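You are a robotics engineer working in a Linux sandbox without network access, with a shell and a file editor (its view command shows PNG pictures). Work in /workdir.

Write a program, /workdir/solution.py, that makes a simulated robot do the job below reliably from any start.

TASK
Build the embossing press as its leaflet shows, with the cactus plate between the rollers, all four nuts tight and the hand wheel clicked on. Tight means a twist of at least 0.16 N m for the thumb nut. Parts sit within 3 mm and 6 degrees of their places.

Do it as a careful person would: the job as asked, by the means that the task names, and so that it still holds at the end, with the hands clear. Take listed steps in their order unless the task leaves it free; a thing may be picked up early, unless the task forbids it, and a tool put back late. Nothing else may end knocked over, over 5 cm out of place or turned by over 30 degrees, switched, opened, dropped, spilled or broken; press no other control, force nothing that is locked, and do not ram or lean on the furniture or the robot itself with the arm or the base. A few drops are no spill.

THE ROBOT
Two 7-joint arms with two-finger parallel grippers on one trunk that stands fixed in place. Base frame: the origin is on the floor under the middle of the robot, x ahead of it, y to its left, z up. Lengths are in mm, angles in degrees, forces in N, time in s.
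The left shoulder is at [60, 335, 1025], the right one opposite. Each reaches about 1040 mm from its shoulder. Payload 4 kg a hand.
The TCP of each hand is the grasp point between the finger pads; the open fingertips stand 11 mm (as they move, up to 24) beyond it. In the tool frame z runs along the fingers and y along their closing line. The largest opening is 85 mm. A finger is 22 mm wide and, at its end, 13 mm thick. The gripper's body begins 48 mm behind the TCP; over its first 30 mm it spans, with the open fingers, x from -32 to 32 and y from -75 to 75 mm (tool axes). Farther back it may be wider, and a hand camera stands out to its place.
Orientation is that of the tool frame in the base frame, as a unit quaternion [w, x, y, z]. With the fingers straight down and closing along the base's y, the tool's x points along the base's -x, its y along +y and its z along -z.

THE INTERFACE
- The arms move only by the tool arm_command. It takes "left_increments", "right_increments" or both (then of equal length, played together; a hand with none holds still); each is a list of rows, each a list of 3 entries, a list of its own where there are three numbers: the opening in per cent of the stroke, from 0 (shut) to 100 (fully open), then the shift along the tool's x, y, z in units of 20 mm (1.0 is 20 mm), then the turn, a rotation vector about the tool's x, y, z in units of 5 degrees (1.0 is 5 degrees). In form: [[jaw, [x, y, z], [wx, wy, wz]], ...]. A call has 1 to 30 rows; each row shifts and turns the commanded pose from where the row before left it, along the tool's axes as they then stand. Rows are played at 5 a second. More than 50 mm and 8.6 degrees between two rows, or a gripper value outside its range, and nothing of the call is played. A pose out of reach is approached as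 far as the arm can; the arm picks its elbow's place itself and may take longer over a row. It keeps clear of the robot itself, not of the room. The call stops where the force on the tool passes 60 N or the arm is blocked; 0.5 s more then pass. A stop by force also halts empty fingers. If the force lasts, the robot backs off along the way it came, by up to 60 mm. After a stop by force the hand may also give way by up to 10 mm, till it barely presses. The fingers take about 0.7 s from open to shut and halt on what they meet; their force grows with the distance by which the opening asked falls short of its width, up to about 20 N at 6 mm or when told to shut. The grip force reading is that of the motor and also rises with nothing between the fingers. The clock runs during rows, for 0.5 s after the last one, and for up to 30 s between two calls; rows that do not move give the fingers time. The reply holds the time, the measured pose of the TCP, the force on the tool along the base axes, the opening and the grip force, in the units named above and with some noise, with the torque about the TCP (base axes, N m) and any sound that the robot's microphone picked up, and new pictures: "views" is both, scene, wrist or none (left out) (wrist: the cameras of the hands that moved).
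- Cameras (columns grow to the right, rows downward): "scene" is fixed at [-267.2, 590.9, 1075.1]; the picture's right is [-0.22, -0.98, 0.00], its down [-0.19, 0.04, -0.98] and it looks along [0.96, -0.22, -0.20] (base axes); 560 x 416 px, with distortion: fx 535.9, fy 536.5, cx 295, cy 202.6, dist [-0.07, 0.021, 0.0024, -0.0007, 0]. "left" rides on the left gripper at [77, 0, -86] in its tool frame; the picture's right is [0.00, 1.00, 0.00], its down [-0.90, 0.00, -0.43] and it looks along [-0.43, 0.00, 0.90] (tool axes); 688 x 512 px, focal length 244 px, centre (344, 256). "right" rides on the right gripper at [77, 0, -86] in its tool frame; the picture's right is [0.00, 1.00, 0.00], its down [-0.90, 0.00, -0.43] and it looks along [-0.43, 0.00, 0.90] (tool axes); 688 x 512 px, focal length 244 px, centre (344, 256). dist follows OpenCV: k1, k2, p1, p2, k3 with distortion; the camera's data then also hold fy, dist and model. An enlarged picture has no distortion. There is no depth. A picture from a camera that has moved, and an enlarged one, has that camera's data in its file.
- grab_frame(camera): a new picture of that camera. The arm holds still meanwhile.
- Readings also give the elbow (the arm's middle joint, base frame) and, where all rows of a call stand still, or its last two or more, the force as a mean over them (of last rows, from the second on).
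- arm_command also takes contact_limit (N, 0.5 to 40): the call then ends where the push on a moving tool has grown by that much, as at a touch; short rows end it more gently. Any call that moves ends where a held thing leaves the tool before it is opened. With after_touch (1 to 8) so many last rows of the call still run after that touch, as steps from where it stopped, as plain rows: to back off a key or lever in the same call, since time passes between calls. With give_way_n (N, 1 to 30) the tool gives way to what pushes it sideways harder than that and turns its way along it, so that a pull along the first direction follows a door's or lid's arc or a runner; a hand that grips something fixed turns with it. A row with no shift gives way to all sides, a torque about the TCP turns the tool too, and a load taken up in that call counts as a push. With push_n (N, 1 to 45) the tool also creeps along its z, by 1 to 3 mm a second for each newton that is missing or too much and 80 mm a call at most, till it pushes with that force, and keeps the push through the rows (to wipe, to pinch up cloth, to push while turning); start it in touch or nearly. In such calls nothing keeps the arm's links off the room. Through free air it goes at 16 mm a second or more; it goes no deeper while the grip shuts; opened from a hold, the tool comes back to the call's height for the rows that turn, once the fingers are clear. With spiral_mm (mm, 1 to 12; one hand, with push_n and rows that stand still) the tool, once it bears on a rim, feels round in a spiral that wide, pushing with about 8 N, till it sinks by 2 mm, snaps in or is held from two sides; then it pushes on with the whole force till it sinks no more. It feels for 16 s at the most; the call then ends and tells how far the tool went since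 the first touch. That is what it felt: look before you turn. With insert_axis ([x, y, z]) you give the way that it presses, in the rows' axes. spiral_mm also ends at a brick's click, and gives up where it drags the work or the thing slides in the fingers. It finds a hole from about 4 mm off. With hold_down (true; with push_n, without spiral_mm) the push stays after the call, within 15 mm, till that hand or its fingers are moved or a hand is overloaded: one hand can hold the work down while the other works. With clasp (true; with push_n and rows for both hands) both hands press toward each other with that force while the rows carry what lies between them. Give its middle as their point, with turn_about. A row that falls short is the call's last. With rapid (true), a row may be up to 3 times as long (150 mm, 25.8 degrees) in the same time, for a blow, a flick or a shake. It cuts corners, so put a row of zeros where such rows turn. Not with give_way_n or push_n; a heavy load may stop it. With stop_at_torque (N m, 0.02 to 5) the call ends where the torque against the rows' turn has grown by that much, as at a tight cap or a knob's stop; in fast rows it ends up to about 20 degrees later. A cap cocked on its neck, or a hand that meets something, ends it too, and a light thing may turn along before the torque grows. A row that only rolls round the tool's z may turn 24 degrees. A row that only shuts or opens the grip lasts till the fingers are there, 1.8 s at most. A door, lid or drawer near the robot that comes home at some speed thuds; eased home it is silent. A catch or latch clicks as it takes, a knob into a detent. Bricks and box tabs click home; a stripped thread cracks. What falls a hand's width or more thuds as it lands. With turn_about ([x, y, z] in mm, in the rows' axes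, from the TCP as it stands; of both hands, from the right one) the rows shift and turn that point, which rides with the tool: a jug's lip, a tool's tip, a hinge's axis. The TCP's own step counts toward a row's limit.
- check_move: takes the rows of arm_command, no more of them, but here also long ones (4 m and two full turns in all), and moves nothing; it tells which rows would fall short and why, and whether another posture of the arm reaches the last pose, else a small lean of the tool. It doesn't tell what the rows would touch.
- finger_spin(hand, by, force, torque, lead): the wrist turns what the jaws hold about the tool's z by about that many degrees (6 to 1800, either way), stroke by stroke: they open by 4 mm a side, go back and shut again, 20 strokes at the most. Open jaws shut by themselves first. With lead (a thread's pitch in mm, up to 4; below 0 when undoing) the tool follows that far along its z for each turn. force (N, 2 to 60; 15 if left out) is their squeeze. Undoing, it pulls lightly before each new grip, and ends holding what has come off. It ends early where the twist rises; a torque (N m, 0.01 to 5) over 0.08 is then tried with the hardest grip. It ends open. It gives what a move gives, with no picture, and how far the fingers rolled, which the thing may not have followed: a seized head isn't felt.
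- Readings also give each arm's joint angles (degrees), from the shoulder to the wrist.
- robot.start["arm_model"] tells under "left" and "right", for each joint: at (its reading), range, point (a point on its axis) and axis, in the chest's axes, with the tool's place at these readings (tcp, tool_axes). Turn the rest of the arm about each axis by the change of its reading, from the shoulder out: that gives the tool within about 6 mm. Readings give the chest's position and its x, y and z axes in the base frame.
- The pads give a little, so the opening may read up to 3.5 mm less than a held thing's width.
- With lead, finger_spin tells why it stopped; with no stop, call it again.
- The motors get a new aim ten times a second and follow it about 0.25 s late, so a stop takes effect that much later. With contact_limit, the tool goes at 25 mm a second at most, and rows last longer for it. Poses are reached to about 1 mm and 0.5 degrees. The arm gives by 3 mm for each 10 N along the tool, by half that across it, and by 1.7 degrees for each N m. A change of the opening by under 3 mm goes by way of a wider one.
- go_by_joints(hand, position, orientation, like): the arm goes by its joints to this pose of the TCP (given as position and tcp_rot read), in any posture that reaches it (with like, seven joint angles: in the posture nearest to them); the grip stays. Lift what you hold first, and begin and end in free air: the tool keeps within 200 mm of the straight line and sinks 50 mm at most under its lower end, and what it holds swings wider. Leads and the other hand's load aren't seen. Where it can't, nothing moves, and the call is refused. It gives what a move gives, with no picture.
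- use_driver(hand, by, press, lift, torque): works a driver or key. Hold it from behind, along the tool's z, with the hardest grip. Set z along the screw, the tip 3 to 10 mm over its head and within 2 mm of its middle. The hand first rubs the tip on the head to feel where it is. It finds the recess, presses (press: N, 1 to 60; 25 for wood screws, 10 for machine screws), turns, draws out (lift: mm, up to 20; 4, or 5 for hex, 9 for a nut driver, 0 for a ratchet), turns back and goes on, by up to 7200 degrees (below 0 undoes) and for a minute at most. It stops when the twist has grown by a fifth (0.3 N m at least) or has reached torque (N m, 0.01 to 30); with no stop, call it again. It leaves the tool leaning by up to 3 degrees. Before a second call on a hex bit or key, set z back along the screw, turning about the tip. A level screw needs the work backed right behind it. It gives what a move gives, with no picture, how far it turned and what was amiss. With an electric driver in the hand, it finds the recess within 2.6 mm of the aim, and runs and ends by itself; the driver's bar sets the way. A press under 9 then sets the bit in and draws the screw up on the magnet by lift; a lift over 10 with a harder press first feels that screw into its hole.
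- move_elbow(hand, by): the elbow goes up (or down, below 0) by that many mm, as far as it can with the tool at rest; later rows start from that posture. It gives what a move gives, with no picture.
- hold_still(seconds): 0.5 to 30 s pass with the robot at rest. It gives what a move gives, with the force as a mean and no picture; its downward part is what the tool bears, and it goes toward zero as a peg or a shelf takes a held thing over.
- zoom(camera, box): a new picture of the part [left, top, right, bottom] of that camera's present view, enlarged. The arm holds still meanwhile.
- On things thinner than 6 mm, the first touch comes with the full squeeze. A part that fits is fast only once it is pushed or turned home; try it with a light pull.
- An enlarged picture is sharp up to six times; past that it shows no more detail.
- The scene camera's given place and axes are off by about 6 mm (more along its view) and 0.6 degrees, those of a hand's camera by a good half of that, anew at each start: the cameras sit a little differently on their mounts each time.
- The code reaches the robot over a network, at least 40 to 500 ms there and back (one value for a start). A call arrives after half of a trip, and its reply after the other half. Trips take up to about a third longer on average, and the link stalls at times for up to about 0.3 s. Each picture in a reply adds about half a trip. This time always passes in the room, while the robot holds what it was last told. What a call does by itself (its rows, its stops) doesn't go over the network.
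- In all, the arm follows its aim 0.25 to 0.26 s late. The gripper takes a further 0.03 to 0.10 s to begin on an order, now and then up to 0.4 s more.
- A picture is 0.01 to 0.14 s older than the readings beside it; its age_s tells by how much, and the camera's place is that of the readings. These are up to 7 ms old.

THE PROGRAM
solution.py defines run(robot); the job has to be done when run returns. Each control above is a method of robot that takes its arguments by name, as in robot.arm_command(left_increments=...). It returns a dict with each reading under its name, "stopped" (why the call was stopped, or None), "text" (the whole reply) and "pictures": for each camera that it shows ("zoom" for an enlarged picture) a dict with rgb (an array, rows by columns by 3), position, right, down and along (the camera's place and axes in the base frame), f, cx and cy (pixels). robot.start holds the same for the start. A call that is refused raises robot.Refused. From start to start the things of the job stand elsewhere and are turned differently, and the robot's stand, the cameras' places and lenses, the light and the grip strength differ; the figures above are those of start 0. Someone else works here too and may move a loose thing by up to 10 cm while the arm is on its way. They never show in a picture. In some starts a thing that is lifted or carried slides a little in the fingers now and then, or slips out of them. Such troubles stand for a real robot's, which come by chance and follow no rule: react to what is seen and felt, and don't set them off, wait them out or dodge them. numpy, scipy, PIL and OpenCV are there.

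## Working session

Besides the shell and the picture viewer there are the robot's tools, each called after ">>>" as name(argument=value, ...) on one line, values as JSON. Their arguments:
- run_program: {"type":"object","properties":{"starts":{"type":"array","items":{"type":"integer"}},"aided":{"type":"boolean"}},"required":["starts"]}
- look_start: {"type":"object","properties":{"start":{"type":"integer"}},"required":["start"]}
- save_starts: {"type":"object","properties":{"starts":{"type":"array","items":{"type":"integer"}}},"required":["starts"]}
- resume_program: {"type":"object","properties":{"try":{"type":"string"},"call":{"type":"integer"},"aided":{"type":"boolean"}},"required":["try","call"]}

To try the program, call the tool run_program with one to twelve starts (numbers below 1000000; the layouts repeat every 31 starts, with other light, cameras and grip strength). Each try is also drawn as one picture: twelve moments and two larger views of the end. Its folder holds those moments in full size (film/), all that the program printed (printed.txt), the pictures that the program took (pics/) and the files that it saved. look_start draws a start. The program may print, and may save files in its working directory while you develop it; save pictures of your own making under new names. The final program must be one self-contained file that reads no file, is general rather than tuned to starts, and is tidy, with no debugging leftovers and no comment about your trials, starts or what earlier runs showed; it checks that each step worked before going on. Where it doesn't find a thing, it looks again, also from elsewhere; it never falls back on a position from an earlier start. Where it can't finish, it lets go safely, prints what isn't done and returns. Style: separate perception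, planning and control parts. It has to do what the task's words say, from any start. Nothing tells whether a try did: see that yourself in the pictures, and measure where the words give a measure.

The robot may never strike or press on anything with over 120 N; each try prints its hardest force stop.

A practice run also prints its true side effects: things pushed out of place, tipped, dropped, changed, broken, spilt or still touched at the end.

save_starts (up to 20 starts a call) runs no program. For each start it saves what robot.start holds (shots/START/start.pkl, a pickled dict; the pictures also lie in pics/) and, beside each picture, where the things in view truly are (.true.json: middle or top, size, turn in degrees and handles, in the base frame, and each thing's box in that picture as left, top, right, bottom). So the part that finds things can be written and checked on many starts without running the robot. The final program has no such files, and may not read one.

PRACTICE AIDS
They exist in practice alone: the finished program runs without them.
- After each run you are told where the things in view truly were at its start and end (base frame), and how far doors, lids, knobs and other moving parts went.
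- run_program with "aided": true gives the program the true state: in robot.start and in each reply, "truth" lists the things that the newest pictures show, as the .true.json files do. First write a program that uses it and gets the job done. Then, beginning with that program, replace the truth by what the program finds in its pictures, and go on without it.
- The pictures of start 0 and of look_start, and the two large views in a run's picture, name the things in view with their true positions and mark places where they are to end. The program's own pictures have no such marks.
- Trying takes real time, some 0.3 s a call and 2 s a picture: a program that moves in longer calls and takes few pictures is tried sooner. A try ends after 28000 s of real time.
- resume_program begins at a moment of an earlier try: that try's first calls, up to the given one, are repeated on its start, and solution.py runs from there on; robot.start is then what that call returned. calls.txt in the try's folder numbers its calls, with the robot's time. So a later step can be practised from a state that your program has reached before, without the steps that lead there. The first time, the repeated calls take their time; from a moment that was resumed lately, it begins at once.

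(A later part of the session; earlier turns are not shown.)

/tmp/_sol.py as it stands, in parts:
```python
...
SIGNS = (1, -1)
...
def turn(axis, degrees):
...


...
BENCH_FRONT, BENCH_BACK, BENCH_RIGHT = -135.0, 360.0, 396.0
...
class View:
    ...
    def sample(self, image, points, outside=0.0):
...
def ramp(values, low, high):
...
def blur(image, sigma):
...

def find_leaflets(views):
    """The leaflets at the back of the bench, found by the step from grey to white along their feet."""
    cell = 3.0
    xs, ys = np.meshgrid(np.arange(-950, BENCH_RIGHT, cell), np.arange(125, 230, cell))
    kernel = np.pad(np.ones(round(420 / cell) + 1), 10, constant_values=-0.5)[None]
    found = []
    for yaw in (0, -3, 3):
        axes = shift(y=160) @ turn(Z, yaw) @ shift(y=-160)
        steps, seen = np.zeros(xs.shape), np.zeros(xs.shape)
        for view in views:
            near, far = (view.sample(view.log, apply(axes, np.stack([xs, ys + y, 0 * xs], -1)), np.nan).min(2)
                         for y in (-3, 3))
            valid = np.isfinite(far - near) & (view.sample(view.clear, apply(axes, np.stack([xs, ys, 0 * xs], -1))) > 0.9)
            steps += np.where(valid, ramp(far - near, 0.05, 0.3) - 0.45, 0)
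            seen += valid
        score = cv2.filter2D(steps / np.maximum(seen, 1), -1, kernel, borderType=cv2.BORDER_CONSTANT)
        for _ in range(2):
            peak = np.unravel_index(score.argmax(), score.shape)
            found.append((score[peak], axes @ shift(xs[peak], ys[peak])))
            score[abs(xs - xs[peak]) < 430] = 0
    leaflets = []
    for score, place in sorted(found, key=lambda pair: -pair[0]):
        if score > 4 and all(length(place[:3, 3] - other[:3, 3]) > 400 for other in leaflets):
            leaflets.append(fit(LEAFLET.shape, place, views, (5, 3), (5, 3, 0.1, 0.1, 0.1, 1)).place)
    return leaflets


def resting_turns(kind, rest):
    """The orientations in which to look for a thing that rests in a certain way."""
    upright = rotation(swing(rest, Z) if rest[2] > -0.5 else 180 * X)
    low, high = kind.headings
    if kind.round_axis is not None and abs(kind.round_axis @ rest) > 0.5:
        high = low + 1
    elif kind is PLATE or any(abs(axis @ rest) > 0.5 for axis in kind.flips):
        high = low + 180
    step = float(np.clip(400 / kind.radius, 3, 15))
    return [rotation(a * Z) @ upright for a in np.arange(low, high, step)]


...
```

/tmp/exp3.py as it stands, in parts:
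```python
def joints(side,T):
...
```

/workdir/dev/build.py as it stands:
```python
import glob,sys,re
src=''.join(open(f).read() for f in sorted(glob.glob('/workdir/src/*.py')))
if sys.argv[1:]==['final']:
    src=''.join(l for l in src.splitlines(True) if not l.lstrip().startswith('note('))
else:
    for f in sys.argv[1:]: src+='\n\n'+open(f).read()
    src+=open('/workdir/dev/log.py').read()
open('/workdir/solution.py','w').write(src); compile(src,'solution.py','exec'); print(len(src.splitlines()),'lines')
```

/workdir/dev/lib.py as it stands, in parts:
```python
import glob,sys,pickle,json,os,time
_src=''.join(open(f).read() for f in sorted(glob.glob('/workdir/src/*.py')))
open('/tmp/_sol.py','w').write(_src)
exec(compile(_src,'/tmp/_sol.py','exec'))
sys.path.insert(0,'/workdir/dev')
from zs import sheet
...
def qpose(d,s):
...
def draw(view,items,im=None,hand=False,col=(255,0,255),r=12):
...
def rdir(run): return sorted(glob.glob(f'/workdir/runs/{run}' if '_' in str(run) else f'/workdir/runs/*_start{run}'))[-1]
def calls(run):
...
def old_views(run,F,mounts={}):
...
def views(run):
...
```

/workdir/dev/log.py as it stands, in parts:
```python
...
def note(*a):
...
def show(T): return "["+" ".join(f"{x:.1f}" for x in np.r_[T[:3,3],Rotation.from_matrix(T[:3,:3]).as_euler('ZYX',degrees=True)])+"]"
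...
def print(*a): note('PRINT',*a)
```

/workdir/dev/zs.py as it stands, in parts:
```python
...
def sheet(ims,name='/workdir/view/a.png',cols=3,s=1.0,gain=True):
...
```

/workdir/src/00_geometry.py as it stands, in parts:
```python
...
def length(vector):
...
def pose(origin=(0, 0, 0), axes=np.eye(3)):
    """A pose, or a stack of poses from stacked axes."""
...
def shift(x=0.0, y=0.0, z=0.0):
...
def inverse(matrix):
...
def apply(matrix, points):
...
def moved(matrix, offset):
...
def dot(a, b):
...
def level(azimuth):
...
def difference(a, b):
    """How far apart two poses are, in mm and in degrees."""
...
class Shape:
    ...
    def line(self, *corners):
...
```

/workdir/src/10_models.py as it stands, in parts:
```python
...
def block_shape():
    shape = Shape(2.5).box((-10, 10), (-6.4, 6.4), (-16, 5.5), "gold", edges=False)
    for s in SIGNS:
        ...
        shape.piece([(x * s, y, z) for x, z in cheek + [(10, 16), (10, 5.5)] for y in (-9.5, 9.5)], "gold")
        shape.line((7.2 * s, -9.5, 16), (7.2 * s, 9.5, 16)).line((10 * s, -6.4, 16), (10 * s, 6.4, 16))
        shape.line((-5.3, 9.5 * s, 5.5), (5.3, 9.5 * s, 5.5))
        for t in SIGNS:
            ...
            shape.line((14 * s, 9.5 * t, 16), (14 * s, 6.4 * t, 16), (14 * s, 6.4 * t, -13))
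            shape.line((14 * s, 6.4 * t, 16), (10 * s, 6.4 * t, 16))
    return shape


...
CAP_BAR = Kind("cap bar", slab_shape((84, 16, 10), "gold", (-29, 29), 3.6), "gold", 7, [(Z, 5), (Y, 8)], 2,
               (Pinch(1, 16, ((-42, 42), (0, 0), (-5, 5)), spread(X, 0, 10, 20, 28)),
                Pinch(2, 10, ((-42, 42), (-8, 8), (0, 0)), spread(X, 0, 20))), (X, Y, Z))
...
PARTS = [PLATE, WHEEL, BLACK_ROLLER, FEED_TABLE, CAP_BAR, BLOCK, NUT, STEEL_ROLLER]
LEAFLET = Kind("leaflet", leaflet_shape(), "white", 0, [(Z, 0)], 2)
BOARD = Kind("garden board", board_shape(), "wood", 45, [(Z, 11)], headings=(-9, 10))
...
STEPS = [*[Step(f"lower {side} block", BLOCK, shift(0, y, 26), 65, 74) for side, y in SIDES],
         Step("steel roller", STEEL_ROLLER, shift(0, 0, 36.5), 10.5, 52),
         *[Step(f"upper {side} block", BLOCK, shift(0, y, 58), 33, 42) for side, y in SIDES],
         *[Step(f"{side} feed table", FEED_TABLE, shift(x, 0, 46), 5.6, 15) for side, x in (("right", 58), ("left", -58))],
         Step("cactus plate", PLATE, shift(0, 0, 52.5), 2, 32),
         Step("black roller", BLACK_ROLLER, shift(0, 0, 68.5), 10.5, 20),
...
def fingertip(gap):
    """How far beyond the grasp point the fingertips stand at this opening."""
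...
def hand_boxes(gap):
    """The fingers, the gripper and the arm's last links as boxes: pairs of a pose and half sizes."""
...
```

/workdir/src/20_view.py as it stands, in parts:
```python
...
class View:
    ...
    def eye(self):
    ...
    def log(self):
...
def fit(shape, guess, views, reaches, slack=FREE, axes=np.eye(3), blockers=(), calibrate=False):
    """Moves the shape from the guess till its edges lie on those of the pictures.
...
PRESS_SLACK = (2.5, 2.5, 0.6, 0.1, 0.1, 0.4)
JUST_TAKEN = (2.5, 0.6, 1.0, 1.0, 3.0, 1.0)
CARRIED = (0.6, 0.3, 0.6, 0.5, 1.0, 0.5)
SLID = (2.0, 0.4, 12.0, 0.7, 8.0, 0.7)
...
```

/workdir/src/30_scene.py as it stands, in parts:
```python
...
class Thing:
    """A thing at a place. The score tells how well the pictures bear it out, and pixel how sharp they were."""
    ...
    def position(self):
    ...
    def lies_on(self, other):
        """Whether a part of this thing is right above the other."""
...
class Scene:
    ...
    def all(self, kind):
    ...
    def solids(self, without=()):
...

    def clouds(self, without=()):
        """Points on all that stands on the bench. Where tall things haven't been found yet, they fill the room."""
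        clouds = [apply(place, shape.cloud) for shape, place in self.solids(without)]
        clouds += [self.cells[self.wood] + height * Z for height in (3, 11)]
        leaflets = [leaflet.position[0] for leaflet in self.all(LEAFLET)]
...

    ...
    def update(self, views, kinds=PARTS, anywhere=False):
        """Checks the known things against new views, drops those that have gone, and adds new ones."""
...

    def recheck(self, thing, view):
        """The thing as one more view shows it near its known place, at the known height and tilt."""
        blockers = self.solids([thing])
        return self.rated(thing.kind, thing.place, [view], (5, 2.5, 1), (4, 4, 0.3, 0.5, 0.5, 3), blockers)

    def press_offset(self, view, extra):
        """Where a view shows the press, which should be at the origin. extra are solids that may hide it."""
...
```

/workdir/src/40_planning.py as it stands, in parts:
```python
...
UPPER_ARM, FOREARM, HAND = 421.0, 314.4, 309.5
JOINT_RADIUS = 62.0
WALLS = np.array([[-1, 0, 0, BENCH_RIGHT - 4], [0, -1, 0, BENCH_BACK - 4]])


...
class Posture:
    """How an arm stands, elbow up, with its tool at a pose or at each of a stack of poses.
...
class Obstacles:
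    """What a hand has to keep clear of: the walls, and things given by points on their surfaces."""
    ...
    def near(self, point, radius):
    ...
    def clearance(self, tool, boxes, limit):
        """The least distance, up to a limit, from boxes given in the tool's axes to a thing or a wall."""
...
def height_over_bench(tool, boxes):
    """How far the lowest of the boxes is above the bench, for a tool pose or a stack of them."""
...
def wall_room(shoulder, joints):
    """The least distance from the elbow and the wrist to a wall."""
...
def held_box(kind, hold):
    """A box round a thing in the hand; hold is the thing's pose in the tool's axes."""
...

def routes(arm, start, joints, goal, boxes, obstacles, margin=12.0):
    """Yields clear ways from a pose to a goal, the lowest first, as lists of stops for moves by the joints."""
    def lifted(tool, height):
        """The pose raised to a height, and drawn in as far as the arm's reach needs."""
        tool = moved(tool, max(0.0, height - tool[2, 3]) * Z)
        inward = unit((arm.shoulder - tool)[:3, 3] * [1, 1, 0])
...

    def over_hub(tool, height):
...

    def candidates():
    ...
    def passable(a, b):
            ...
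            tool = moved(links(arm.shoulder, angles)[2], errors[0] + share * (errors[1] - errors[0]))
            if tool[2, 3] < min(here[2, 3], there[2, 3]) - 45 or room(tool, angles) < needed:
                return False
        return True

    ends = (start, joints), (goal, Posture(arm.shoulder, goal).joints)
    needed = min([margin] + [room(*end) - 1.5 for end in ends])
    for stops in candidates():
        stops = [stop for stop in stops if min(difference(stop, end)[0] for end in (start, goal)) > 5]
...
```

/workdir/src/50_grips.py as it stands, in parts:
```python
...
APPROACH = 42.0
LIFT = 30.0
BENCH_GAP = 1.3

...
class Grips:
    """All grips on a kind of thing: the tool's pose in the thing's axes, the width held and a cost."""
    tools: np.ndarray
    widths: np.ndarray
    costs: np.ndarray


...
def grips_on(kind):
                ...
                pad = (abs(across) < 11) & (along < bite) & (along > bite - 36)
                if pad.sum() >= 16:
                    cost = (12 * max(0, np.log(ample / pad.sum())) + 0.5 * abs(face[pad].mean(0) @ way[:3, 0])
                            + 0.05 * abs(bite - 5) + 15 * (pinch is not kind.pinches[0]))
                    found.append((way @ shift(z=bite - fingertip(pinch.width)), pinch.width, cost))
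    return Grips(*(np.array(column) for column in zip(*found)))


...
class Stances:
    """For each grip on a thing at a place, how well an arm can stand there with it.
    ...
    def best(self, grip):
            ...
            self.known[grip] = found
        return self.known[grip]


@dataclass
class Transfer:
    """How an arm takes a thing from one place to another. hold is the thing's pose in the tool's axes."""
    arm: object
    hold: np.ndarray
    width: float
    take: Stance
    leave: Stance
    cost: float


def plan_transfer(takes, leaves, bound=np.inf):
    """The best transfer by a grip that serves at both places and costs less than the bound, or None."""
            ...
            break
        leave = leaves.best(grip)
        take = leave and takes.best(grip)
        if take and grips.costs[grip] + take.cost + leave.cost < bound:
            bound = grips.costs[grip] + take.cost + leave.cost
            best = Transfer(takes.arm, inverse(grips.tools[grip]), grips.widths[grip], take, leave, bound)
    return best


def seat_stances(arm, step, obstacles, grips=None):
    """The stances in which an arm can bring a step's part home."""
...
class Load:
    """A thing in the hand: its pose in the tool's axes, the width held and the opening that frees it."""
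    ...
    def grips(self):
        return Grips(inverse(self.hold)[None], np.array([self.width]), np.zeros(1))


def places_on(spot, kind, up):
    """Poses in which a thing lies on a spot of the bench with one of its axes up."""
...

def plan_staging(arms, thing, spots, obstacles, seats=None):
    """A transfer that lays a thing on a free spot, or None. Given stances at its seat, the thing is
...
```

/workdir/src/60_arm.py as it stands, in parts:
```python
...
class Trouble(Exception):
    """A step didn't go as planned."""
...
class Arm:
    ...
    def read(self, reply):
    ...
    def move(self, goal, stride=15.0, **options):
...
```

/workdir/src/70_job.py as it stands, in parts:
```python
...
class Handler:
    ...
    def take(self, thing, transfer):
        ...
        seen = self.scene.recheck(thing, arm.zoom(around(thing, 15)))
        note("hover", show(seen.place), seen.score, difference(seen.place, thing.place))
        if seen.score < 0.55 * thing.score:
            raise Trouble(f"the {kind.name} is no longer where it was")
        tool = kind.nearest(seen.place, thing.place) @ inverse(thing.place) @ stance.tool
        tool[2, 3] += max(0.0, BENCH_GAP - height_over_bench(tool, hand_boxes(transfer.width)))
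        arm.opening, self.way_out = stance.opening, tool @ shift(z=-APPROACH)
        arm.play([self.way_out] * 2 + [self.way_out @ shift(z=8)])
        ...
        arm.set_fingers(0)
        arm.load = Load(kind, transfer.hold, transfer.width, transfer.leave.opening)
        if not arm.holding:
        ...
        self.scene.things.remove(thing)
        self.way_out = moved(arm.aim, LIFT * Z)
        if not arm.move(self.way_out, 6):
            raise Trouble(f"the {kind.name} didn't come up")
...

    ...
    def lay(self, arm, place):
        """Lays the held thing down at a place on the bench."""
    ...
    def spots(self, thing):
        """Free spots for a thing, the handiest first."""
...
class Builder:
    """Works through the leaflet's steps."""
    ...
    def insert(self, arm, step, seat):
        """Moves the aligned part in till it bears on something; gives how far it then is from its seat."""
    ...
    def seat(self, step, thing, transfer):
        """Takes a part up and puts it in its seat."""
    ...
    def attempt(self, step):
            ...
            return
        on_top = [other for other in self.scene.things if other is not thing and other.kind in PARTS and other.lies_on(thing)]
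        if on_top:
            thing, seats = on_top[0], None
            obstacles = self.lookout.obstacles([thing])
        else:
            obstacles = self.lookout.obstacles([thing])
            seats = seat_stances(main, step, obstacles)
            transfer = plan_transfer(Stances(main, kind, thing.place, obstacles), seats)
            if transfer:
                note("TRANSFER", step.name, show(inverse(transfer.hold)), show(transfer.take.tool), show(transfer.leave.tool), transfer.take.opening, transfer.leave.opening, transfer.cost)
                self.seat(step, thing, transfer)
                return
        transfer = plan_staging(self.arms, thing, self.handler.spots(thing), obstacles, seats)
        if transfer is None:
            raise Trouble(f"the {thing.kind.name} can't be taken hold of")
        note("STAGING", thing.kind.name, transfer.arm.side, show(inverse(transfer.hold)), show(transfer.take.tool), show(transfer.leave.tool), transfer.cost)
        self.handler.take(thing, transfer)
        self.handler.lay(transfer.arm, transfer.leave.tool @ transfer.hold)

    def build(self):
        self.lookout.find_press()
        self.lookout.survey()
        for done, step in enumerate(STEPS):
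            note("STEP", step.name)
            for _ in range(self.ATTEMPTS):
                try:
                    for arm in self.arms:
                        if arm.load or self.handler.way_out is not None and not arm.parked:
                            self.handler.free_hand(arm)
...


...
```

View /workdir/view/a.png

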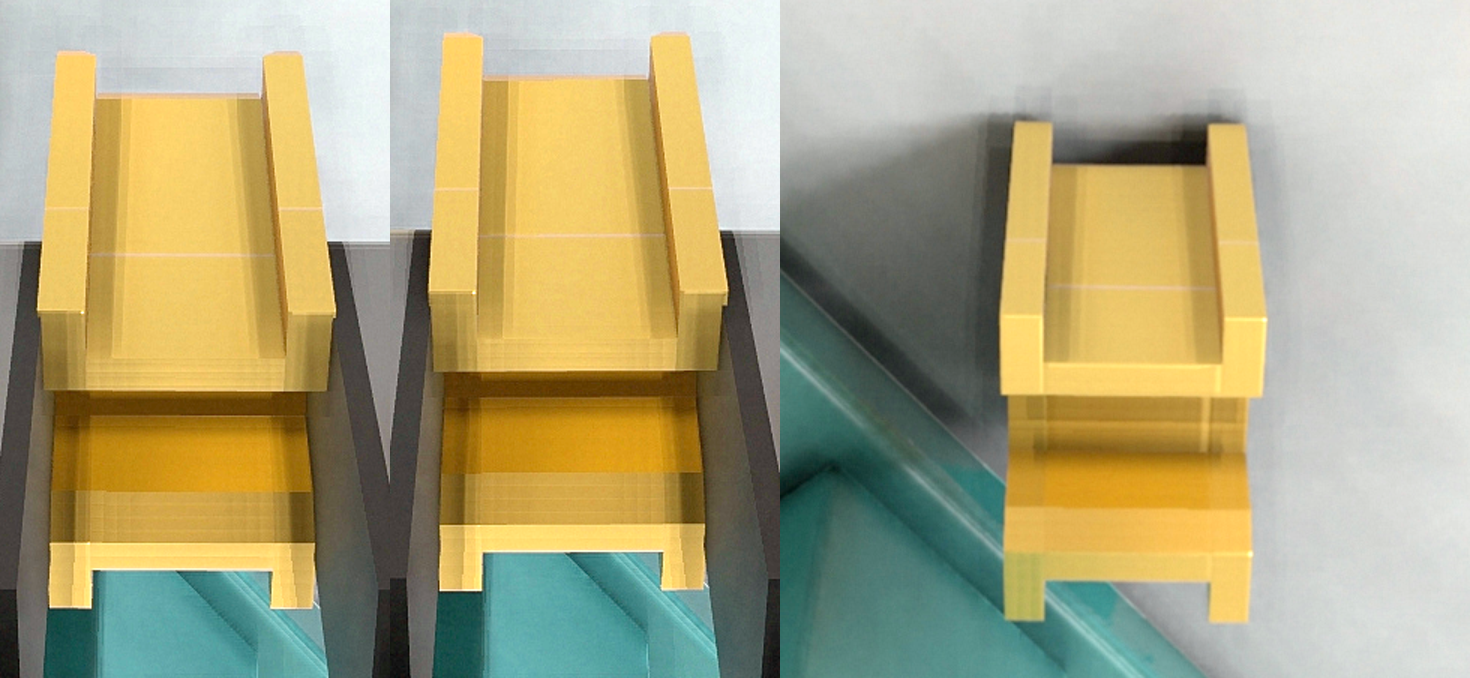

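```bash
cd /workdir; cat > dev/ed.py <<'E'
def sub(f,a,b,n=1):
    f='/workdir/src/'+f if '/' not in f else f
    s=open(f).read(); assert a in s,(f,a); open(f,'w').write(s.replace(a,b) if n==0 else s.replace(a,b,n))
def span(f,a,b,new):
    f='/workdir/src/'+f
    s=open(f).read(); i=s.index(a); j=len(s) if b is None else s.index(b,i); open(f,'w').write(s[:i]+new+s[j:])
G,M,V,S,P,R,A,L,J='00_geometry.py 10_models.py 20_view.py 30_scene.py 40_planning.py 50_grips.py 60_arm.py 65_lookout.py 70_job.py'.split()
E
cat > /tmp/e.py <<'E'
import sys; sys.path.insert(0,'/workdir/dev')
from ed import *
sub(M,'''        shape.line((7.2 * s, -9.5, 16), (7.2 * s, 9.5, 16)).line((10 * s, -6.4, 16), (10 * s, 6.4, 16))
''','''        for x, half, z in ((7.2, 9.5, 16), (5.3, 9.5, 13), (10, 6.4, 16), (10, 6.4, -14.7)):
            shape.line((x * s, -half, z), (x * s, half, z))
''')
sub(M,'''            shape.line((14 * s, 6.4 * t, 16), (10 * s, 6.4 * t, 16))
''','''            shape.line((14 * s, 6.4 * t, 16), (10 * s, 6.4 * t, 16))
            shape.line((14 * s, 7.2 * t, -14.5), (14 * s, 8.7 * t, -14.5))
''')
sub(V,'JUST_TAKEN = (2.5, 0.6, 1.0, 1.0, 3.0, 1.0)\nCARRIED = (0.6, 0.3, 0.6, 0.5, 1.0, 0.5)','JUST_TAKEN = (2.5, 0.6, 0.7, 0.7, 0.5, 0.7)\nCARRIED = (0.5, 0.3, 0.5, 0.3, 0.3, 0.3)')
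span(S,'    def recheck(','    def press_offset','''    def recheck(self, thing, view):
        """Fits the thing to one more view, near its known place and at the known height and tilt."""
        slack = (4, 4, 0.3, 0.3, 0.3, 3)
        return fit(thing.kind.shape, thing.place, [view], (5, 2.5, 1), slack, blockers=self.solids([thing]))

''')
sub(S,'''    def clouds(self, without=()):
        """Points on all that stands on the bench. Where tall things haven't been found yet, they fill the room."""
        clouds = [apply(place, shape.cloud) for shape, place in self.solids(without)]
''','''    def solid_clouds(self, without=()):
        return [apply(place, shape.cloud) for shape, place in self.solids(without)]

    def clouds(self, without=()):
        """Points on all that stands on the bench. Where tall things haven't been found yet, they fill the room."""
        clouds = self.solid_clouds(without)
''')
# routes
sub(P,'''            if tool[2, 3] < min(here[2, 3], there[2, 3]) - 45 or room(tool, angles) < needed:
                return False
        return True

    ends = (start, joints), (goal, Posture(arm.shoulder, goal).joints)
    needed = min([margin] + [room(*end) - 1.5 for end in ends])
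    for stops in candidates():''','''            needed = min([margin] + [need for (end, _), need in zip(ends, needs) if length((tool - end)[:3, 3]) < tight])
            if tool[2, 3] < min(here[2, 3], there[2, 3]) - 45 or room(tool, angles) < needed:
                return False
        return True

    ends = (start, joints), (goal, Posture(arm.shoulder, goal).joints)
    needs = [room(*end) - 1.5 for end in ends]
    for tight, stops in itertools.product((80, np.inf), candidates()):''')
sub(P,'''as lists of stops for moves by the joints."""''','''as lists of stops for moves by the joints.

    Near an end that has less room than the margin, so much room is enough.
    """''')
sub(P,'''def routes(''','''def lift_for(thing, obstacles):
    """The straight move that lifts a thing clear: upward, and aslant where something overhangs it."""
    def room(way):
        box = [held_box(thing.kind, np.eye(4))]
        return min(above.clearance(moved(thing.place, share * way), box, 4.0) for share in np.linspace(0.25, 1, 7))

    above = obstacles.near(thing.position, thing.kind.radius + 60)
    above.points = above.points[above.points[:, 2] > thing.position[2] + 3]
    ways = [LIFT * Z] + [LIFT * Z + aside * level(a) for aside in (7, 14, 24) for a in range(0, 360, 45)]
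    return max(ways, key=lambda way: room(way) - 0.06 * length(way[:2]))


def routes(''')
sub(P,'JOINT_RADIUS = 62.0\n','JOINT_RADIUS = 62.0\nLIFT = 30.0\n')
sub(R,'LIFT = 30.0\nBENCH_GAP = 1.3','BENCH_GAP = 0.5\nFIRM_AREA = 55')
sub(R,'''the width held and a cost."""
    tools: np.ndarray
    widths: np.ndarray
    costs: np.ndarray''','''the width held, a cost, and
    whether the pads cover enough of it to push it home."""
    tools: np.ndarray
    widths: np.ndarray
    costs: np.ndarray
    firm: np.ndarray''')
sub(R,'''                if pad.sum() >= 16:
                    cost = (12 * max(0, np.log(ample / pad.sum())) + 0.5 * abs(face[pad].mean(0) @ way[:3, 0])
                            + 0.05 * abs(bite - 5) + 15 * (pinch is not kind.pinches[0]))
                    found.append((way @ shift(z=bite - fingertip(pinch.width)), pinch.width, cost))''','''                if pad.sum() >= 16:
                    firm = pad.sum() >= min(FIRM_AREA, 0.6 * ample)
                    cost = (12 * max(0, np.log(ample / pad.sum())) + 0.5 * abs(face[pad].mean(0) @ way[:3, 0])
                            + 0.05 * abs(bite - 5) + 15 * (pinch is not kind.pinches[0]) + 15 * (not firm))
                    found.append((way @ shift(z=bite - fingertip(pinch.width)), pinch.width, cost, firm))''')
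sub(R,'np.array([self.width]), np.zeros(1))','np.array([self.width]), np.zeros(1), np.ones(1, bool))')
sub(R,'''        return self.known[grip]
''','''        return self.known[grip]

    def usable(self, most=80):
        """Which of the grips have a clear stance, as far as the cheapest ones go."""
        usable, costs = np.zeros(len(self.least), bool), self.grips.costs + self.least
        for grip in costs.argsort()[:1500]:
            if usable.sum() == most or np.isinf(costs[grip]):
                break
            usable[grip] = self.best(grip) is not None
        return usable
''')
sub(R,'''    leave: Stance
    cost: float
''','''    lift: np.ndarray
    leave: Stance
    firm: bool
    cost: float
''')
sub(R,'''        leave = leaves.best(grip)
        take = leave and takes.best(grip)
        if take and''','''        take = takes.best(grip)
        leave = take and leaves.best(grip)
        if leave and''')
sub(R,'grips.widths[grip], take, leave, bound)','grips.widths[grip], take, takes.way_out, leave,\n                            grips.firm[grip], bound)')
span(R,'def plan_staging(',None,'''def plan_staging(takes, thing, spots, obstacles, seats=None):
    """A transfer that lays a thing on a free spot, or None. takes are the arms' stances at the thing.

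    Given stances at its seat, the thing is laid so that it can go on from there with a firm grip;
    failing that, it is only turned on to another side.
    """
    kind = thing.kind
    takes = [(take, usable) for take, usable in ((take, take.usable()) for take in takes) if usable.any()]
    seatable = seats and seats.usable() & seats.grips.firm
    now = max(kind.rests, key=lambda rest: (thing.place @ kind.symmetries)[:, 2, :3].dot(rest[0]).max())[0]
    others = [up for up, _ in kind.rests if abs(up @ now) < 0.5 and abs(up[2]) < 0.5]
    for (up, onward), spot in itertools.product([(Z, seats)] + [(up, None) for up in others if abs(now[2]) > 0.5], spots):
        best = None
        for place, (take, usable) in itertools.product(places_on(spot, kind, up), takes):
            leave = Stances(take.arm, kind, place, obstacles, allowed=usable)
            transfer = plan_transfer(take, leave, best.cost if best else np.inf)
            if transfer and onward:
                then = plan_transfer(Stances(onward.arm, kind, place, obstacles, allowed=seatable), onward)
                transfer.cost += then.cost / 2 if then else np.inf
            if transfer and transfer.cost < (best.cost if best else np.inf):
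                best = transfer
        if best:
            return best
    return None
''')
sub(J,'''seen.score, difference(seen.place, thing.place))
        if seen.score < 0.55 * thing.score:''','''seen.support, seen.count, difference(seen.place, thing.place))
        if seen.support < 0.55 * thing.score:''')
sub(J,'''        tool[2, 3] += max(0.0, BENCH_GAP - height_over_bench(tool, hand_boxes(transfer.width)))
''','''        spare = height_over_bench(tool, hand_boxes(transfer.width)) - BENCH_GAP
        lowered = moved(tool, -spare * Z) if spare < 1 else tool
        hold, tool = inverse(lowered) @ tool @ transfer.hold, lowered
''')
sub(J,'Load(kind, transfer.hold, transfer.width','Load(kind, hold, transfer.width')
sub(J,'''        self.way_out = moved(arm.aim, LIFT * Z)
        if not arm.move(self.way_out, 6):''','''        self.way_out = moved(arm.aim, transfer.lift)
        if not arm.move(self.way_out, 6):''')
span(J,'        on_top = [other','    def build','''        on_top = [other for other in self.scene.things if other is not thing and other.kind in PARTS and other.lies_on(thing)]
        thing = on_top[0] if on_top else thing
        obstacles, lift = self.lookout.obstacles([thing]), lift_for(thing, Obstacles(self.scene.solid_clouds([thing])))
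        takes = [Stances(arm, thing.kind, thing.place, obstacles, lift) for arm in self.arms]
        seats = None if on_top else seat_stances(main, step, obstacles)
        direct = seats and plan_transfer(takes[0], seats)
        staging = None if direct and direct.firm else plan_staging(takes, thing, self.handler.spots(thing), obstacles, seats)
        transfer = staging or direct
        if transfer is None:
            raise Trouble(f"the {thing.kind.name} can't be taken hold of")
        note("STAGING" if staging else "TRANSFER", transfer.arm.side, show(inverse(transfer.hold)), show(transfer.take.tool), show(transfer.leave.tool), lift, transfer.take.opening, transfer.leave.opening, transfer.cost)
        if staging:
            self.handler.take(thing, staging)
            self.handler.lay(staging.arm, staging.leave.tool @ staging.hold)
        else:
            self.seat(step, thing, direct)

''')
sub(J,'''        for done, step in enumerate(STEPS):
''','''        self.work()

    def work(self):
        for done, step in list(enumerate(STEPS))[len(self.scene.seated):]:
''')
sub(J,'''                try:
                    for arm in self.arms:''','''                try:
                    note("STATE", dump(self))
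                    for arm in self.arms:''')
s=open('/workdir/dev/log.py').read()
if 'def dump' not in s:
    s+='''
def _state(b):
    sc=b.scene; T=lambda ts:[(t.kind.name,t.place,t.score,t.pixel) for t in ts]
    return dict(things=T(sc.things),seated=T(sc.seated),bare=sc.bare,wood=sc.wood,start=b.lookout.robot.start,
        arms=[{k:v for k,v in vars(a).items() if k not in('robot','load')} for a in b.arms])
def dump(b):
    n=b.lookout.robot._n; st=_state(b); st['start']={k:v for k,v in st['start'].items() if k!='truth'}
    st['start']['pictures']={c:dict(p,rgb=np.zeros(p['rgb'].shape[:2]+(0,),np.uint8)) for c,p in st['start']['pictures'].items()}
    _pk.dump(st,open(f'state{n:03d}.pkl','wb')); return n
def restore(robot,st):
    robot.start=st['start']; b=Builder(robot); K={k.name:k for k in PARTS+[LEAFLET,BOARD]}
    b.arms.sort(key=lambda a:a.side!=st['arms'][0]['side'])
    for a,d in zip(b.arms,st['arms']): vars(a).update(d)
    sc=b.scene; sc.things,sc.seated=([Thing(K[n],*x) for n,*x in st[k]] for k in('things','seated')); sc.bare,sc.wood=st['bare'],st['wood']
    return b
'''
    open('/workdir/dev/log.py','w').write(s)
E
python3 /tmp/e.py; cat >> dev/lib.py <<'E'
exec(open('/workdir/dev/log.py').read().split('def print(')[1].split('\n',1)[1])
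class Dummy: _n=0
def state(run,n=None):
    fs=sorted(glob.glob(rdir(run)+'/state*.pkl'),key=lambda f:int(f.split('state')[-1][:-4])); f=fs[-1] if n is None else [f for f in fs if int(f.split('state')[-1][:-4])<=n][-1]
    return restore(Dummy(),pickle.load(open(f,'rb')))
E
cat > dev/resume.py <<'E'
import sys,glob,os,pickle,base64,zlib
d=sorted(glob.glob(f'/workdir/runs/{sys.argv[1]}' if '_' in sys.argv[1] else f'/workdir/runs/*_start{sys.argv[1]}'))[-1]; n=int(sys.argv[2])
blob=base64.b64encode(zlib.compress(open(f'{d}/state{n:03d}.pkl','rb').read())).decode()
open('/tmp/resume_extra.py','w').write(f'''
def run(robot):
    import base64,zlib
    robot._n={n}
    restore(robot,_pk.loads(zlib.decompress(base64.b64decode("{blob}")))).work()
''')
os.system('python3 /workdir/dev/build.py /tmp/resume_extra.py'); print(os.path.basename(d),n)
E
cat > /tmp/a.py <<'E'
import sys; sys.path.insert(0,'/workdir/dev')
from lib import *
C=calls('016_start11'); V=views('016_start11'); i=max(V); v=V[i]; d=[C[k][2] for k in C if k<i and 'left_position' in C[k][2]][-1]
r=Dummy(); r.start=C[0][2]; b=Builder(r)
for a in b.arms: a.base=v.pose@inverse(v.mount)@inverse(qpose(d,'left'))
sc=b.scene; sc.things=[Thing(k,p) for k,p in v.items]; th=max(sc.all(CAP_BAR),key=lambda t:t.position[0]); print(show(th.place),[(t.kind.name,show(t.place)[:3]) for t in sc.things if length(t.position-th.position)<200])
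ob=b.lookout.obstacles([th]); t=time.time()
for a in b.arms:
    s=Stances(a,CAP_BAR,th.place,ob); print(a.side,show(a.shoulder),np.isfinite(s.least).sum(),s.usable().sum(),time.time()-t)
    for g in np.argsort(s.least+s.grips.costs)[:4]:
        if np.isfinite(s.least[g]):
            tool=s.places[s.costs[g].argmin()]@s.grips.tools[g]; print(show(tool),s.least[g],s.grips.costs[g],s.room(tool,16,25,5),wall_room(a.shoulder,Posture(a.shoulder,tool).joints))
E
python3 /tmp/a.py
```

```text
[ 305.45  166.59    4.59 -177.64    0.     -0.18] [('cap bar', array([305.45, 166.59,   4.59])), ('hand wheel', array([291.63,  51.79,  31.01]))]
left [-340.39 -408.06  291.05   45.41    0.58    0.33] 93 0 0.7503118515014648
[ 293.5   166.03   26.56    2.18  -45.   -179.75] 24.520761251338726 14.012462693134554 -26.04867639162245 137.646301805995
[ 293.5   166.03   26.56 -177.82   45.    179.75] 24.981987907618986 14.012462693134554 -24.7665643095645 137.646301805995
[ 292.79  166.     27.27    2.18  -45.   -179.75] 24.524196669960013 15.483224816648514 -26.04867639162248 137.67755580273106
[ 292.79  166.     27.27 -177.82   45.    179.75] 24.9785524889977 15.483224816648514 -24.766564309564473 137.67755580273106
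right [ 136.75 -878.4   287.23   45.41    0.58    0.33] 0 0 0.7723157405853271
```

```bash
cd /workdir; cat >> /tmp/a.py <<'E'
s=Stances(b.arms[0],CAP_BAR,th.place,ob); g=np.argsort(s.least+s.grips.costs)[0]; tool=s.places[s.costs[g].argmin()]@s.grips.tools[g]
for t in sc.things:
    c=Obstacles([t.cloud]).clearance(tool,hand_boxes(25),30)
    if c<30: print(t.kind.name,show(t.place),c)
print([show(t.place) for t in sc.all(LEAFLET)], sc.all(BOARD))
E
python3 /tmp/a.py | tail -3; grep -A4 survey runs/016_start11/log.txt | cut -c1-100
```

```text
       [   0.  ,    1.  ,   -0.  ,   -4.77],
       [  -0.  ,    0.  ,    1.  ,   10.95],
       [   0.  ,    0.  ,    0.  ,    1.  ]]), score=1.0, pixel=0.0)]
survey 
  leaflet [7.6 141.7 -0.0 -3.0 0.0 -0.0] 1.00 
  leaflet [-637.0 157.9 -0.0 0.4 0.0 -0.0] 1.00 
  garden board [-408.8 -4.8 11.0 0.1 0.2 0.0] 0.63 
  cactus plate [-7.9 98.0 19.2 -3.4 -0.2 0.3] 0.80 
```

```bash
cd /workdir; python3 /tmp/a.py | grep -A3 "^right" | cut -c1-200; cat > /tmp/b.py <<'E'
import sys; sys.path.insert(0,'/workdir/dev')
from lib import *
V=views('016_start11'); ids=[i for i in sorted(V) if i<30][5:8]; it=V[max(V)].items
sheet([(i,draw(V[i],[(k.shape,p) for k,p in it if k in(LEAFLET,CAP_BAR)],r=24)) for i in ids],cols=3,s=.75,gain=False)
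E
python3 /tmp/b.py
```

```text
right [ 136.75 -878.4   287.23   45.41    0.58    0.33] 0 0 0.5747978687286377
leaflet [  7.62 141.73  -0.01  -3.02   0.01  -0.01] -26.04867639162245
cap bar [ 305.45  166.59    4.59 -177.64    0.     -0.18] 4.499999999999972
hand wheel [291.63  51.79  31.01  -2.98  30.    -0.12] 28.121429824817472
```

View /workdir/view/a.png

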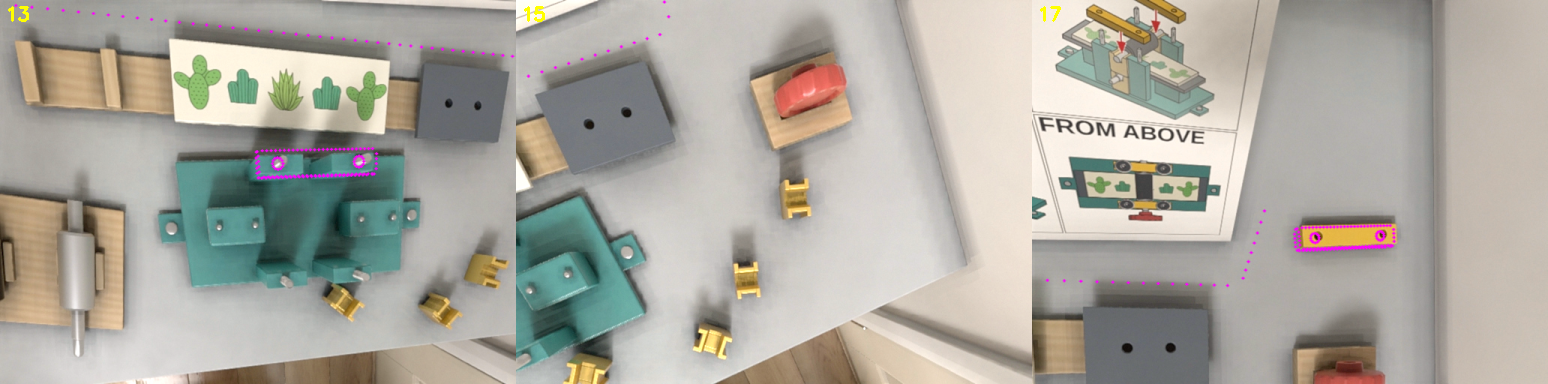

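```bash
cd /workdir; sed -n 1,16p dev/evalscene.py | cut -c1-220; python3 - <<'E'
import json,glob
for s in (0,11,2):
    for c in ('scene','left'):
        print(s,{t['name'] for t in json.load(open(f'/workdir/shots/{s}/pics/000_{c}.true.json'))['things']}); break
    break
E
```

```text
import sys; sys.path.insert(0,'/workdir/dev')
import lib
from lib import *
D=pickle.load(open('/workdir/dev/cal12.pkl','rb'))
args=sys.argv[1:]; verbose='-v' in args; args=[a for a in args if a!='-v']
if verbose: lib.note=print
ims=[]
for s in map(int,args):
    side,m,F,rec=D[s]; V=old_views(f'012_start{s}',F,{side:m}); sc=Scene(); t=time.time()
    sc.things+=[Thing(LEAFLET,p) for p in find_leaflets([V[rec[k]] for k in range(5)])]
    for k in (3,4): sc.update([V[rec[k]]],[BOARD])
    for k in range(5):
        if verbose: print('view',k)
        sc.update([V[rec[k]]])
    T={(n,tuple(apply(inverse(F),c))):t for (n,c),t in truth(s).items()}; out=[]; used=set()
    for th in sc.things:
0 {'thumb nut', 'red hand wheel', 'steel roller', 'black roller', 'cactus embossing plate', 'yellow cap bar', 'brass bearing block', 'feed table'}
```

```bash
cd /workdir; cat > /tmp/e.py <<'E'
import sys; sys.path.insert(0,'/workdir/dev')
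from ed import *
span(S,'def find_leaflets(','def resting_turns','''def find_leaflets(views):
    """The leaflets at the back of the bench, found by the step from grey to white along their feet."""
    def lightness(view, axes, y):
        return view.sample(view.log, apply(axes, np.stack([xs, ys + y, 0 * xs], -1)), np.nan).min(2)

    cell = 3.0
    xs, ys = np.meshgrid(np.arange(-950, BENCH_RIGHT, cell), np.arange(125, 230, cell))
    kernel = np.pad(np.ones(round(420 / cell) + 1), 10, constant_values=-0.5)[None]
    found = []
    for yaw in (0, -3, 3):
        axes = shift(y=160) @ turn(Z, yaw) @ shift(y=-160)
        steps, seen = np.zeros(xs.shape), np.zeros(xs.shape)
        for view in views:
            step = lightness(view, axes, 3) - np.maximum(lightness(view, axes, -3), lightness(view, axes, -14) - 0.05)
            valid = np.isfinite(step) & (view.sample(view.clear, apply(axes, np.stack([xs, ys, 0 * xs], -1))) > 0.9)
            steps += np.where(valid, ramp(step, 0.05, 0.25) - 0.35, 0)
            seen += valid
        score = cv2.filter2D(steps / np.maximum(seen, 1), -1, kernel, borderType=cv2.BORDER_CONSTANT)
        for _ in range(4):
            peak = np.unravel_index(score.argmax(), score.shape)
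            if score[peak] > 4:
                edges = fit(LEAFLET.shape, axes @ shift(xs[peak], ys[peak]), views, (8, 5, 3), (8, 4, 0.1, 0.1, 0.1, 1))
                found.append((np.sqrt(score[peak]) * edges.support, edges.place))
                note("   leaflet", show(edges.place), score[peak], edges.support)
            score[(abs(xs - xs[peak]) < 430) & (abs(ys - ys[peak]) < 15)] = 0
    leaflets = []
    for _, place in sorted(found, key=lambda pair: -pair[0]):
        if all(length(place[:3, 3] - other[:3, 3]) > 400 for other in leaflets):
            leaflets.append(place)
    return leaflets


''')
E
python3 /tmp/e.py; cat > /tmp/a.py <<'E'
import sys; sys.path.insert(0,'/workdir/dev')
import lib
from lib import *
D=pickle.load(open('/workdir/dev/cal12.pkl','rb')); ims=[]
def go(name,vs):
    N=[]; lib.note=lambda *a:N.append(a); t=time.time(); Ls=find_leaflets(vs)
    print(name,[(show(p)[[0,1,3]].round().tolist(),)+tuple([(round(n[2]),round(n[3],2)) for n in N if np.allclose(n[1],show(p))][0]) for p in Ls],'others',[(round(n[2]),round(n[3],2)) for n in N if all(abs(n[1][1]-p[1,3])>6 or abs(n[1][0]-p[0,3])>300 for p in Ls)][:3],round(time.time()-t,1))
    for v in (vs[2],vs[-1]): ims.append((name,draw(v,[(LEAFLET.shape,p) for p in Ls],r=60)))
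for s in D:
    side,m,F,rec=D[s]; V=old_views(f'012_start{s}',F,{side:m}); go(s,[V[rec[k]] for k in range(5)])
for s in (11,18,0,23):
    V=views(f'016_start{s}'); go(f'n{s}',[V[i] for i in sorted(V)[5:10]])
sheet(ims,cols=8,s=.3,gain=False)
E
python3 /tmp/a.py
```

```text
0 [([72.0, 159.0, -0.0], 54, 0.92), ([-668.0, 201.0, 0.0], 30, 0.78)] others [(48, 0.61), (9, 0.7), (28, 0.66)] 1.3
1 [([64.0, 165.0, 1.0], 40, 0.74), ([-640.0, 158.0, 0.0], 27, 0.87)] others [(22, 0.84), (28, 0.64), (22, 0.81)] 0.8
3 [([3.0, 162.0, -0.0], 64, 0.96), ([-634.0, 162.0, 0.0], 48, 0.87)] others [(27, 0.78), (12, 0.63), (28, 0.48)] 0.9
4 [([2.0, 164.0, 0.0], 58, 0.88), ([-637.0, 161.0, -0.0], 31, 0.87)] others [(23, 0.84), (32, 0.67), (23, 0.82)] 0.7
8 [([-2.0, 163.0, 0.0], 69, 0.95), ([-640.0, 161.0, 0.0], 17, 0.84)] others [(17, 0.83), (17, 0.78), (12, 0.34)] 0.7
11 [([-2.0, 162.0, 0.0], 69, 0.95), ([-637.0, 159.0, -0.0], 48, 0.88)] others [(34, 0.74), (12, 0.77), (27, 0.63)] 0.6
17 [([-2.0, 162.0, 0.0], 66, 0.93), ([-637.0, 160.0, -0.0], 28, 0.86)] others [(23, 0.84), (4, 0.38), (23, 0.8)] 0.6
18 [([-637.0, 162.0, -0.0], 52, 0.91), ([7.0, 166.0, 1.0], 47, 0.95)] others [(35, 0.79), (9, 0.74), (27, 0.79)] 0.6
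23 [([65.0, 164.0, -0.0], 78, 0.93), ([-639.0, 160.0, -0.0], 48, 0.9)] others [(31, 0.8), (11, 0.66), (29, 0.65)] 0.8
28 [([-18.0, 164.0, 1.0], 94, 0.96), ([395.0, 153.0, 3.0], 4, 0.44), ([-630.0, 95.0, 3.0], 5, 0.2)] others [(7, 0.45), (14, 0.65), (20, 0.4)] 0.6
29 [([-639.0, 158.0, 0.0], 27, 0.86), ([-112.0, 163.0, -2.0], 50, 0.62)] others [(19, 0.56), (17, 0.82), (17, 0.78)] 0.8
30 [([-1.0, 163.0, 0.0], 70, 0.92), ([-638.0, 158.0, 0.0], 24, 0.85)] others [(13, 0.77), (4, 0.29), (19, 0.35)] 0.6
n11 [([-637.0, 160.0, -0.0], 22, 0.78), ([124.0, 164.0, 0.0], 16, 0.63)] others [(23, 0.47), (13, 0.8), (10, 0.52)] 0.7
n18 [([-636.0, 160.0, 0.0], 24, 0.85), ([9.0, 163.0, 1.0], 21, 0.82)] others [(14, 0.78), (9, 0.59), (18, 0.49)] 0.7
n0 [([69.0, 160.0, -0.0], 69, 0.89), ([-638.0, 161.0, -0.0], 10, 0.73)] others [(10, 0.63), (10, 0.68), (11, 0.29)] 0.6
n23 [([69.0, 161.0, -0.0], 49, 0.9), ([-636.0, 161.0, -0.0], 24, 0.85)] others [(16, 0.31), (15, 0.36), (24, 0.66)] 0.6
```

View /workdir/view/a.png

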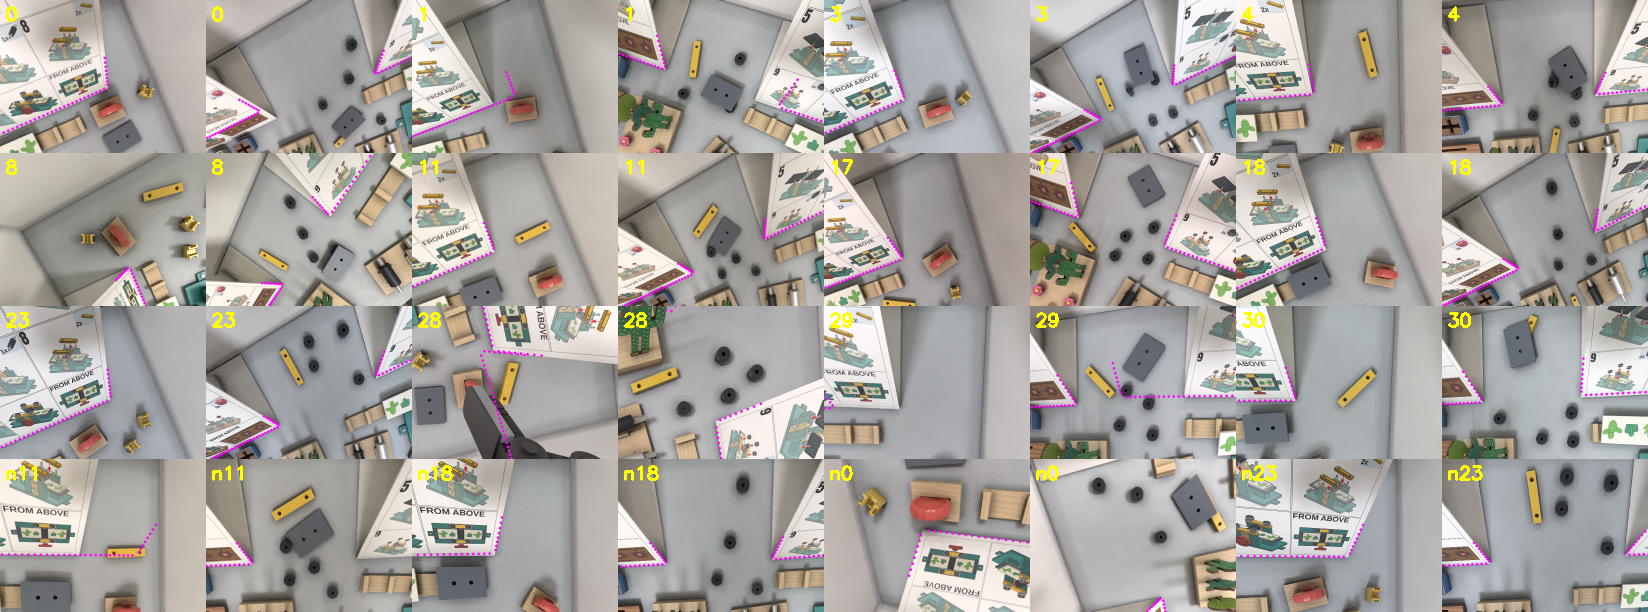

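```bash
cd /workdir; cat > /tmp/e.py <<'E'
import sys; sys.path.insert(0,'/workdir/dev')
from ed import *
span(S,'def find_leaflets(','def resting_turns','''def find_leaflets(views):
    """The leaflets at the back of the bench, found by the step from grey to white at their feet and sides."""
    def evidence(height, inside, *outside):
        """For each cell, how clearly the paper begins at a height on a leaflet that has its foot there."""
        steps = []
        for view in views:
            points = feet + (0, 0.577 * height, height)
            light = [view.sample(view.log, points + offset, np.nan).min(2) for offset in (inside, *outside)]
            step = ramp(light[0] - np.max(light[1:], 0), 0.03, 0.22) - 0.3
            steps.append(np.where(view.sample(view.clear, points) > 0.9, step, np.nan))
        return np.nansum(steps, 0) / np.maximum(np.isfinite(steps).sum(0), 1)

    cell, half = 3.0, 70
    xs, ys = np.meshgrid(np.arange(-1100, 600, cell), np.arange(125, 230, cell))
    feet = np.stack([xs, ys, 0 * xs], -1)
    score = 2 * cv2.blur(evidence(0, 3 * Y, -3 * Y, -12 * Y), (2 * half + 1, 1))
    for sign, height in itertools.product(SIGNS, range(10, 90, 15)):
        score += np.roll(evidence(height, 4 * sign * X, -4 * sign * X, -9 * sign * X), sign * half, axis=1) / 6
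    score[xs + half * cell > BENCH_RIGHT] = 0
    leaflets = []
    while score.max() > 0.3:
        peak = np.unravel_index(score.argmax(), score.shape)
        edges = fit(LEAFLET.shape, pose(feet[peak]), views, (5, 3), (5, 3, 0.1, 0.1, 0.1, 1))
        note("   leaflet", show(edges.place), score[peak], edges.support)
        leaflets += [edges.place] if edges.support > 0.55 else []
        score[abs(xs - xs[peak]) < 2 * half * cell] = 0
    return leaflets


''')
E
python3 /tmp/e.py; sed -i 's/round(n\[2\])/round(n[2],2)/g; s/\[:3\],round(time.time()-t,1))/[:3])/' /tmp/a.py; python3 /tmp/a.py | sed 's/np.float..//g'
```

```text
0 [([73.0, 160.0, -0.0], (2.06), 0.91), ([-634.0, 164.0, 0.0], (1.44), 0.91)] others []
1 [([9.0, 168.0, 0.0], (1.92), 0.9), ([-640.0, 158.0, 0.0], (1.07), 0.87)] others []
3 [([3.0, 163.0, -0.0], (2.49), 0.94), ([-634.0, 162.0, 0.0], (1.43), 0.88)] others []
4 [([0.0, 164.0, 0.0], (2.27), 0.89), ([-637.0, 161.0, -0.0], (1.16), 0.87)] others []
8 [([-1.0, 165.0, -0.0], (2.43), 0.95), ([-675.0, 209.0, -0.0], (0.94), 0.79)] others []
11 [([-1.0, 162.0, 0.0], (2.38), 0.93), ([-637.0, 159.0, -0.0], (1.43), 0.88)] others []
17 [([-3.0, 164.0, -0.0], (2.3), 0.93), ([-637.0, 159.0, 0.0], (1.06), 0.87)] others []
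18 [([7.0, 164.0, 1.0], (2.25), 0.92), ([-638.0, 162.0, -0.0], (1.49), 0.91)] others []
23 [([65.0, 164.0, -0.0], (2.53), 0.94), ([-639.0, 160.0, 0.0], (1.42), 0.9)] others []
28 [([-18.0, 164.0, 1.0], (2.78), 0.96)] others []
29 [([17.0, 159.0, -2.0], (1.96), 0.91), ([-643.0, 164.0, 0.0], (1.08), 0.78)] others []
30 [([-1.0, 163.0, 0.0], (2.48), 0.9), ([-638.0, 158.0, 0.0], (1.04), 0.85)] others []
n11 [([3.0, 164.0, 0.0], (1.75), 0.9), ([-637.0, 158.0, 0.0], (1.02), 0.81)] others []
n18 [([9.0, 162.0, 1.0], (1.73), 0.86), ([-636.0, 160.0, 0.0], (1.05), 0.85)] others []
n0 [([69.0, 160.0, -0.0], (1.87), 0.9), ([-638.0, 159.0, 0.0], (0.67), 0.73)] others []
n23 [([69.0, 161.0, -0.0], (1.98), 0.87), ([-636.0, 161.0, -0.0], (1.02), 0.85)] others []
```

```bash
cd /workdir; python3 - <<'E'
import sys; sys.path.insert(0,'/workdir/dev')
from ed import *
sub(S,"        score[abs(xs - xs[peak]) < 2 * half * cell] = 0","        score[(abs(xs - xs[peak]) < 2 * half * cell) | (ys > ys[peak] + 12)] = 0")
sub(S,'"""The leaflets at the back of the bench, found','"""The leaflets in their row at the back, found')
E
python3 dev/build.py
```

```text
2188 lines
```

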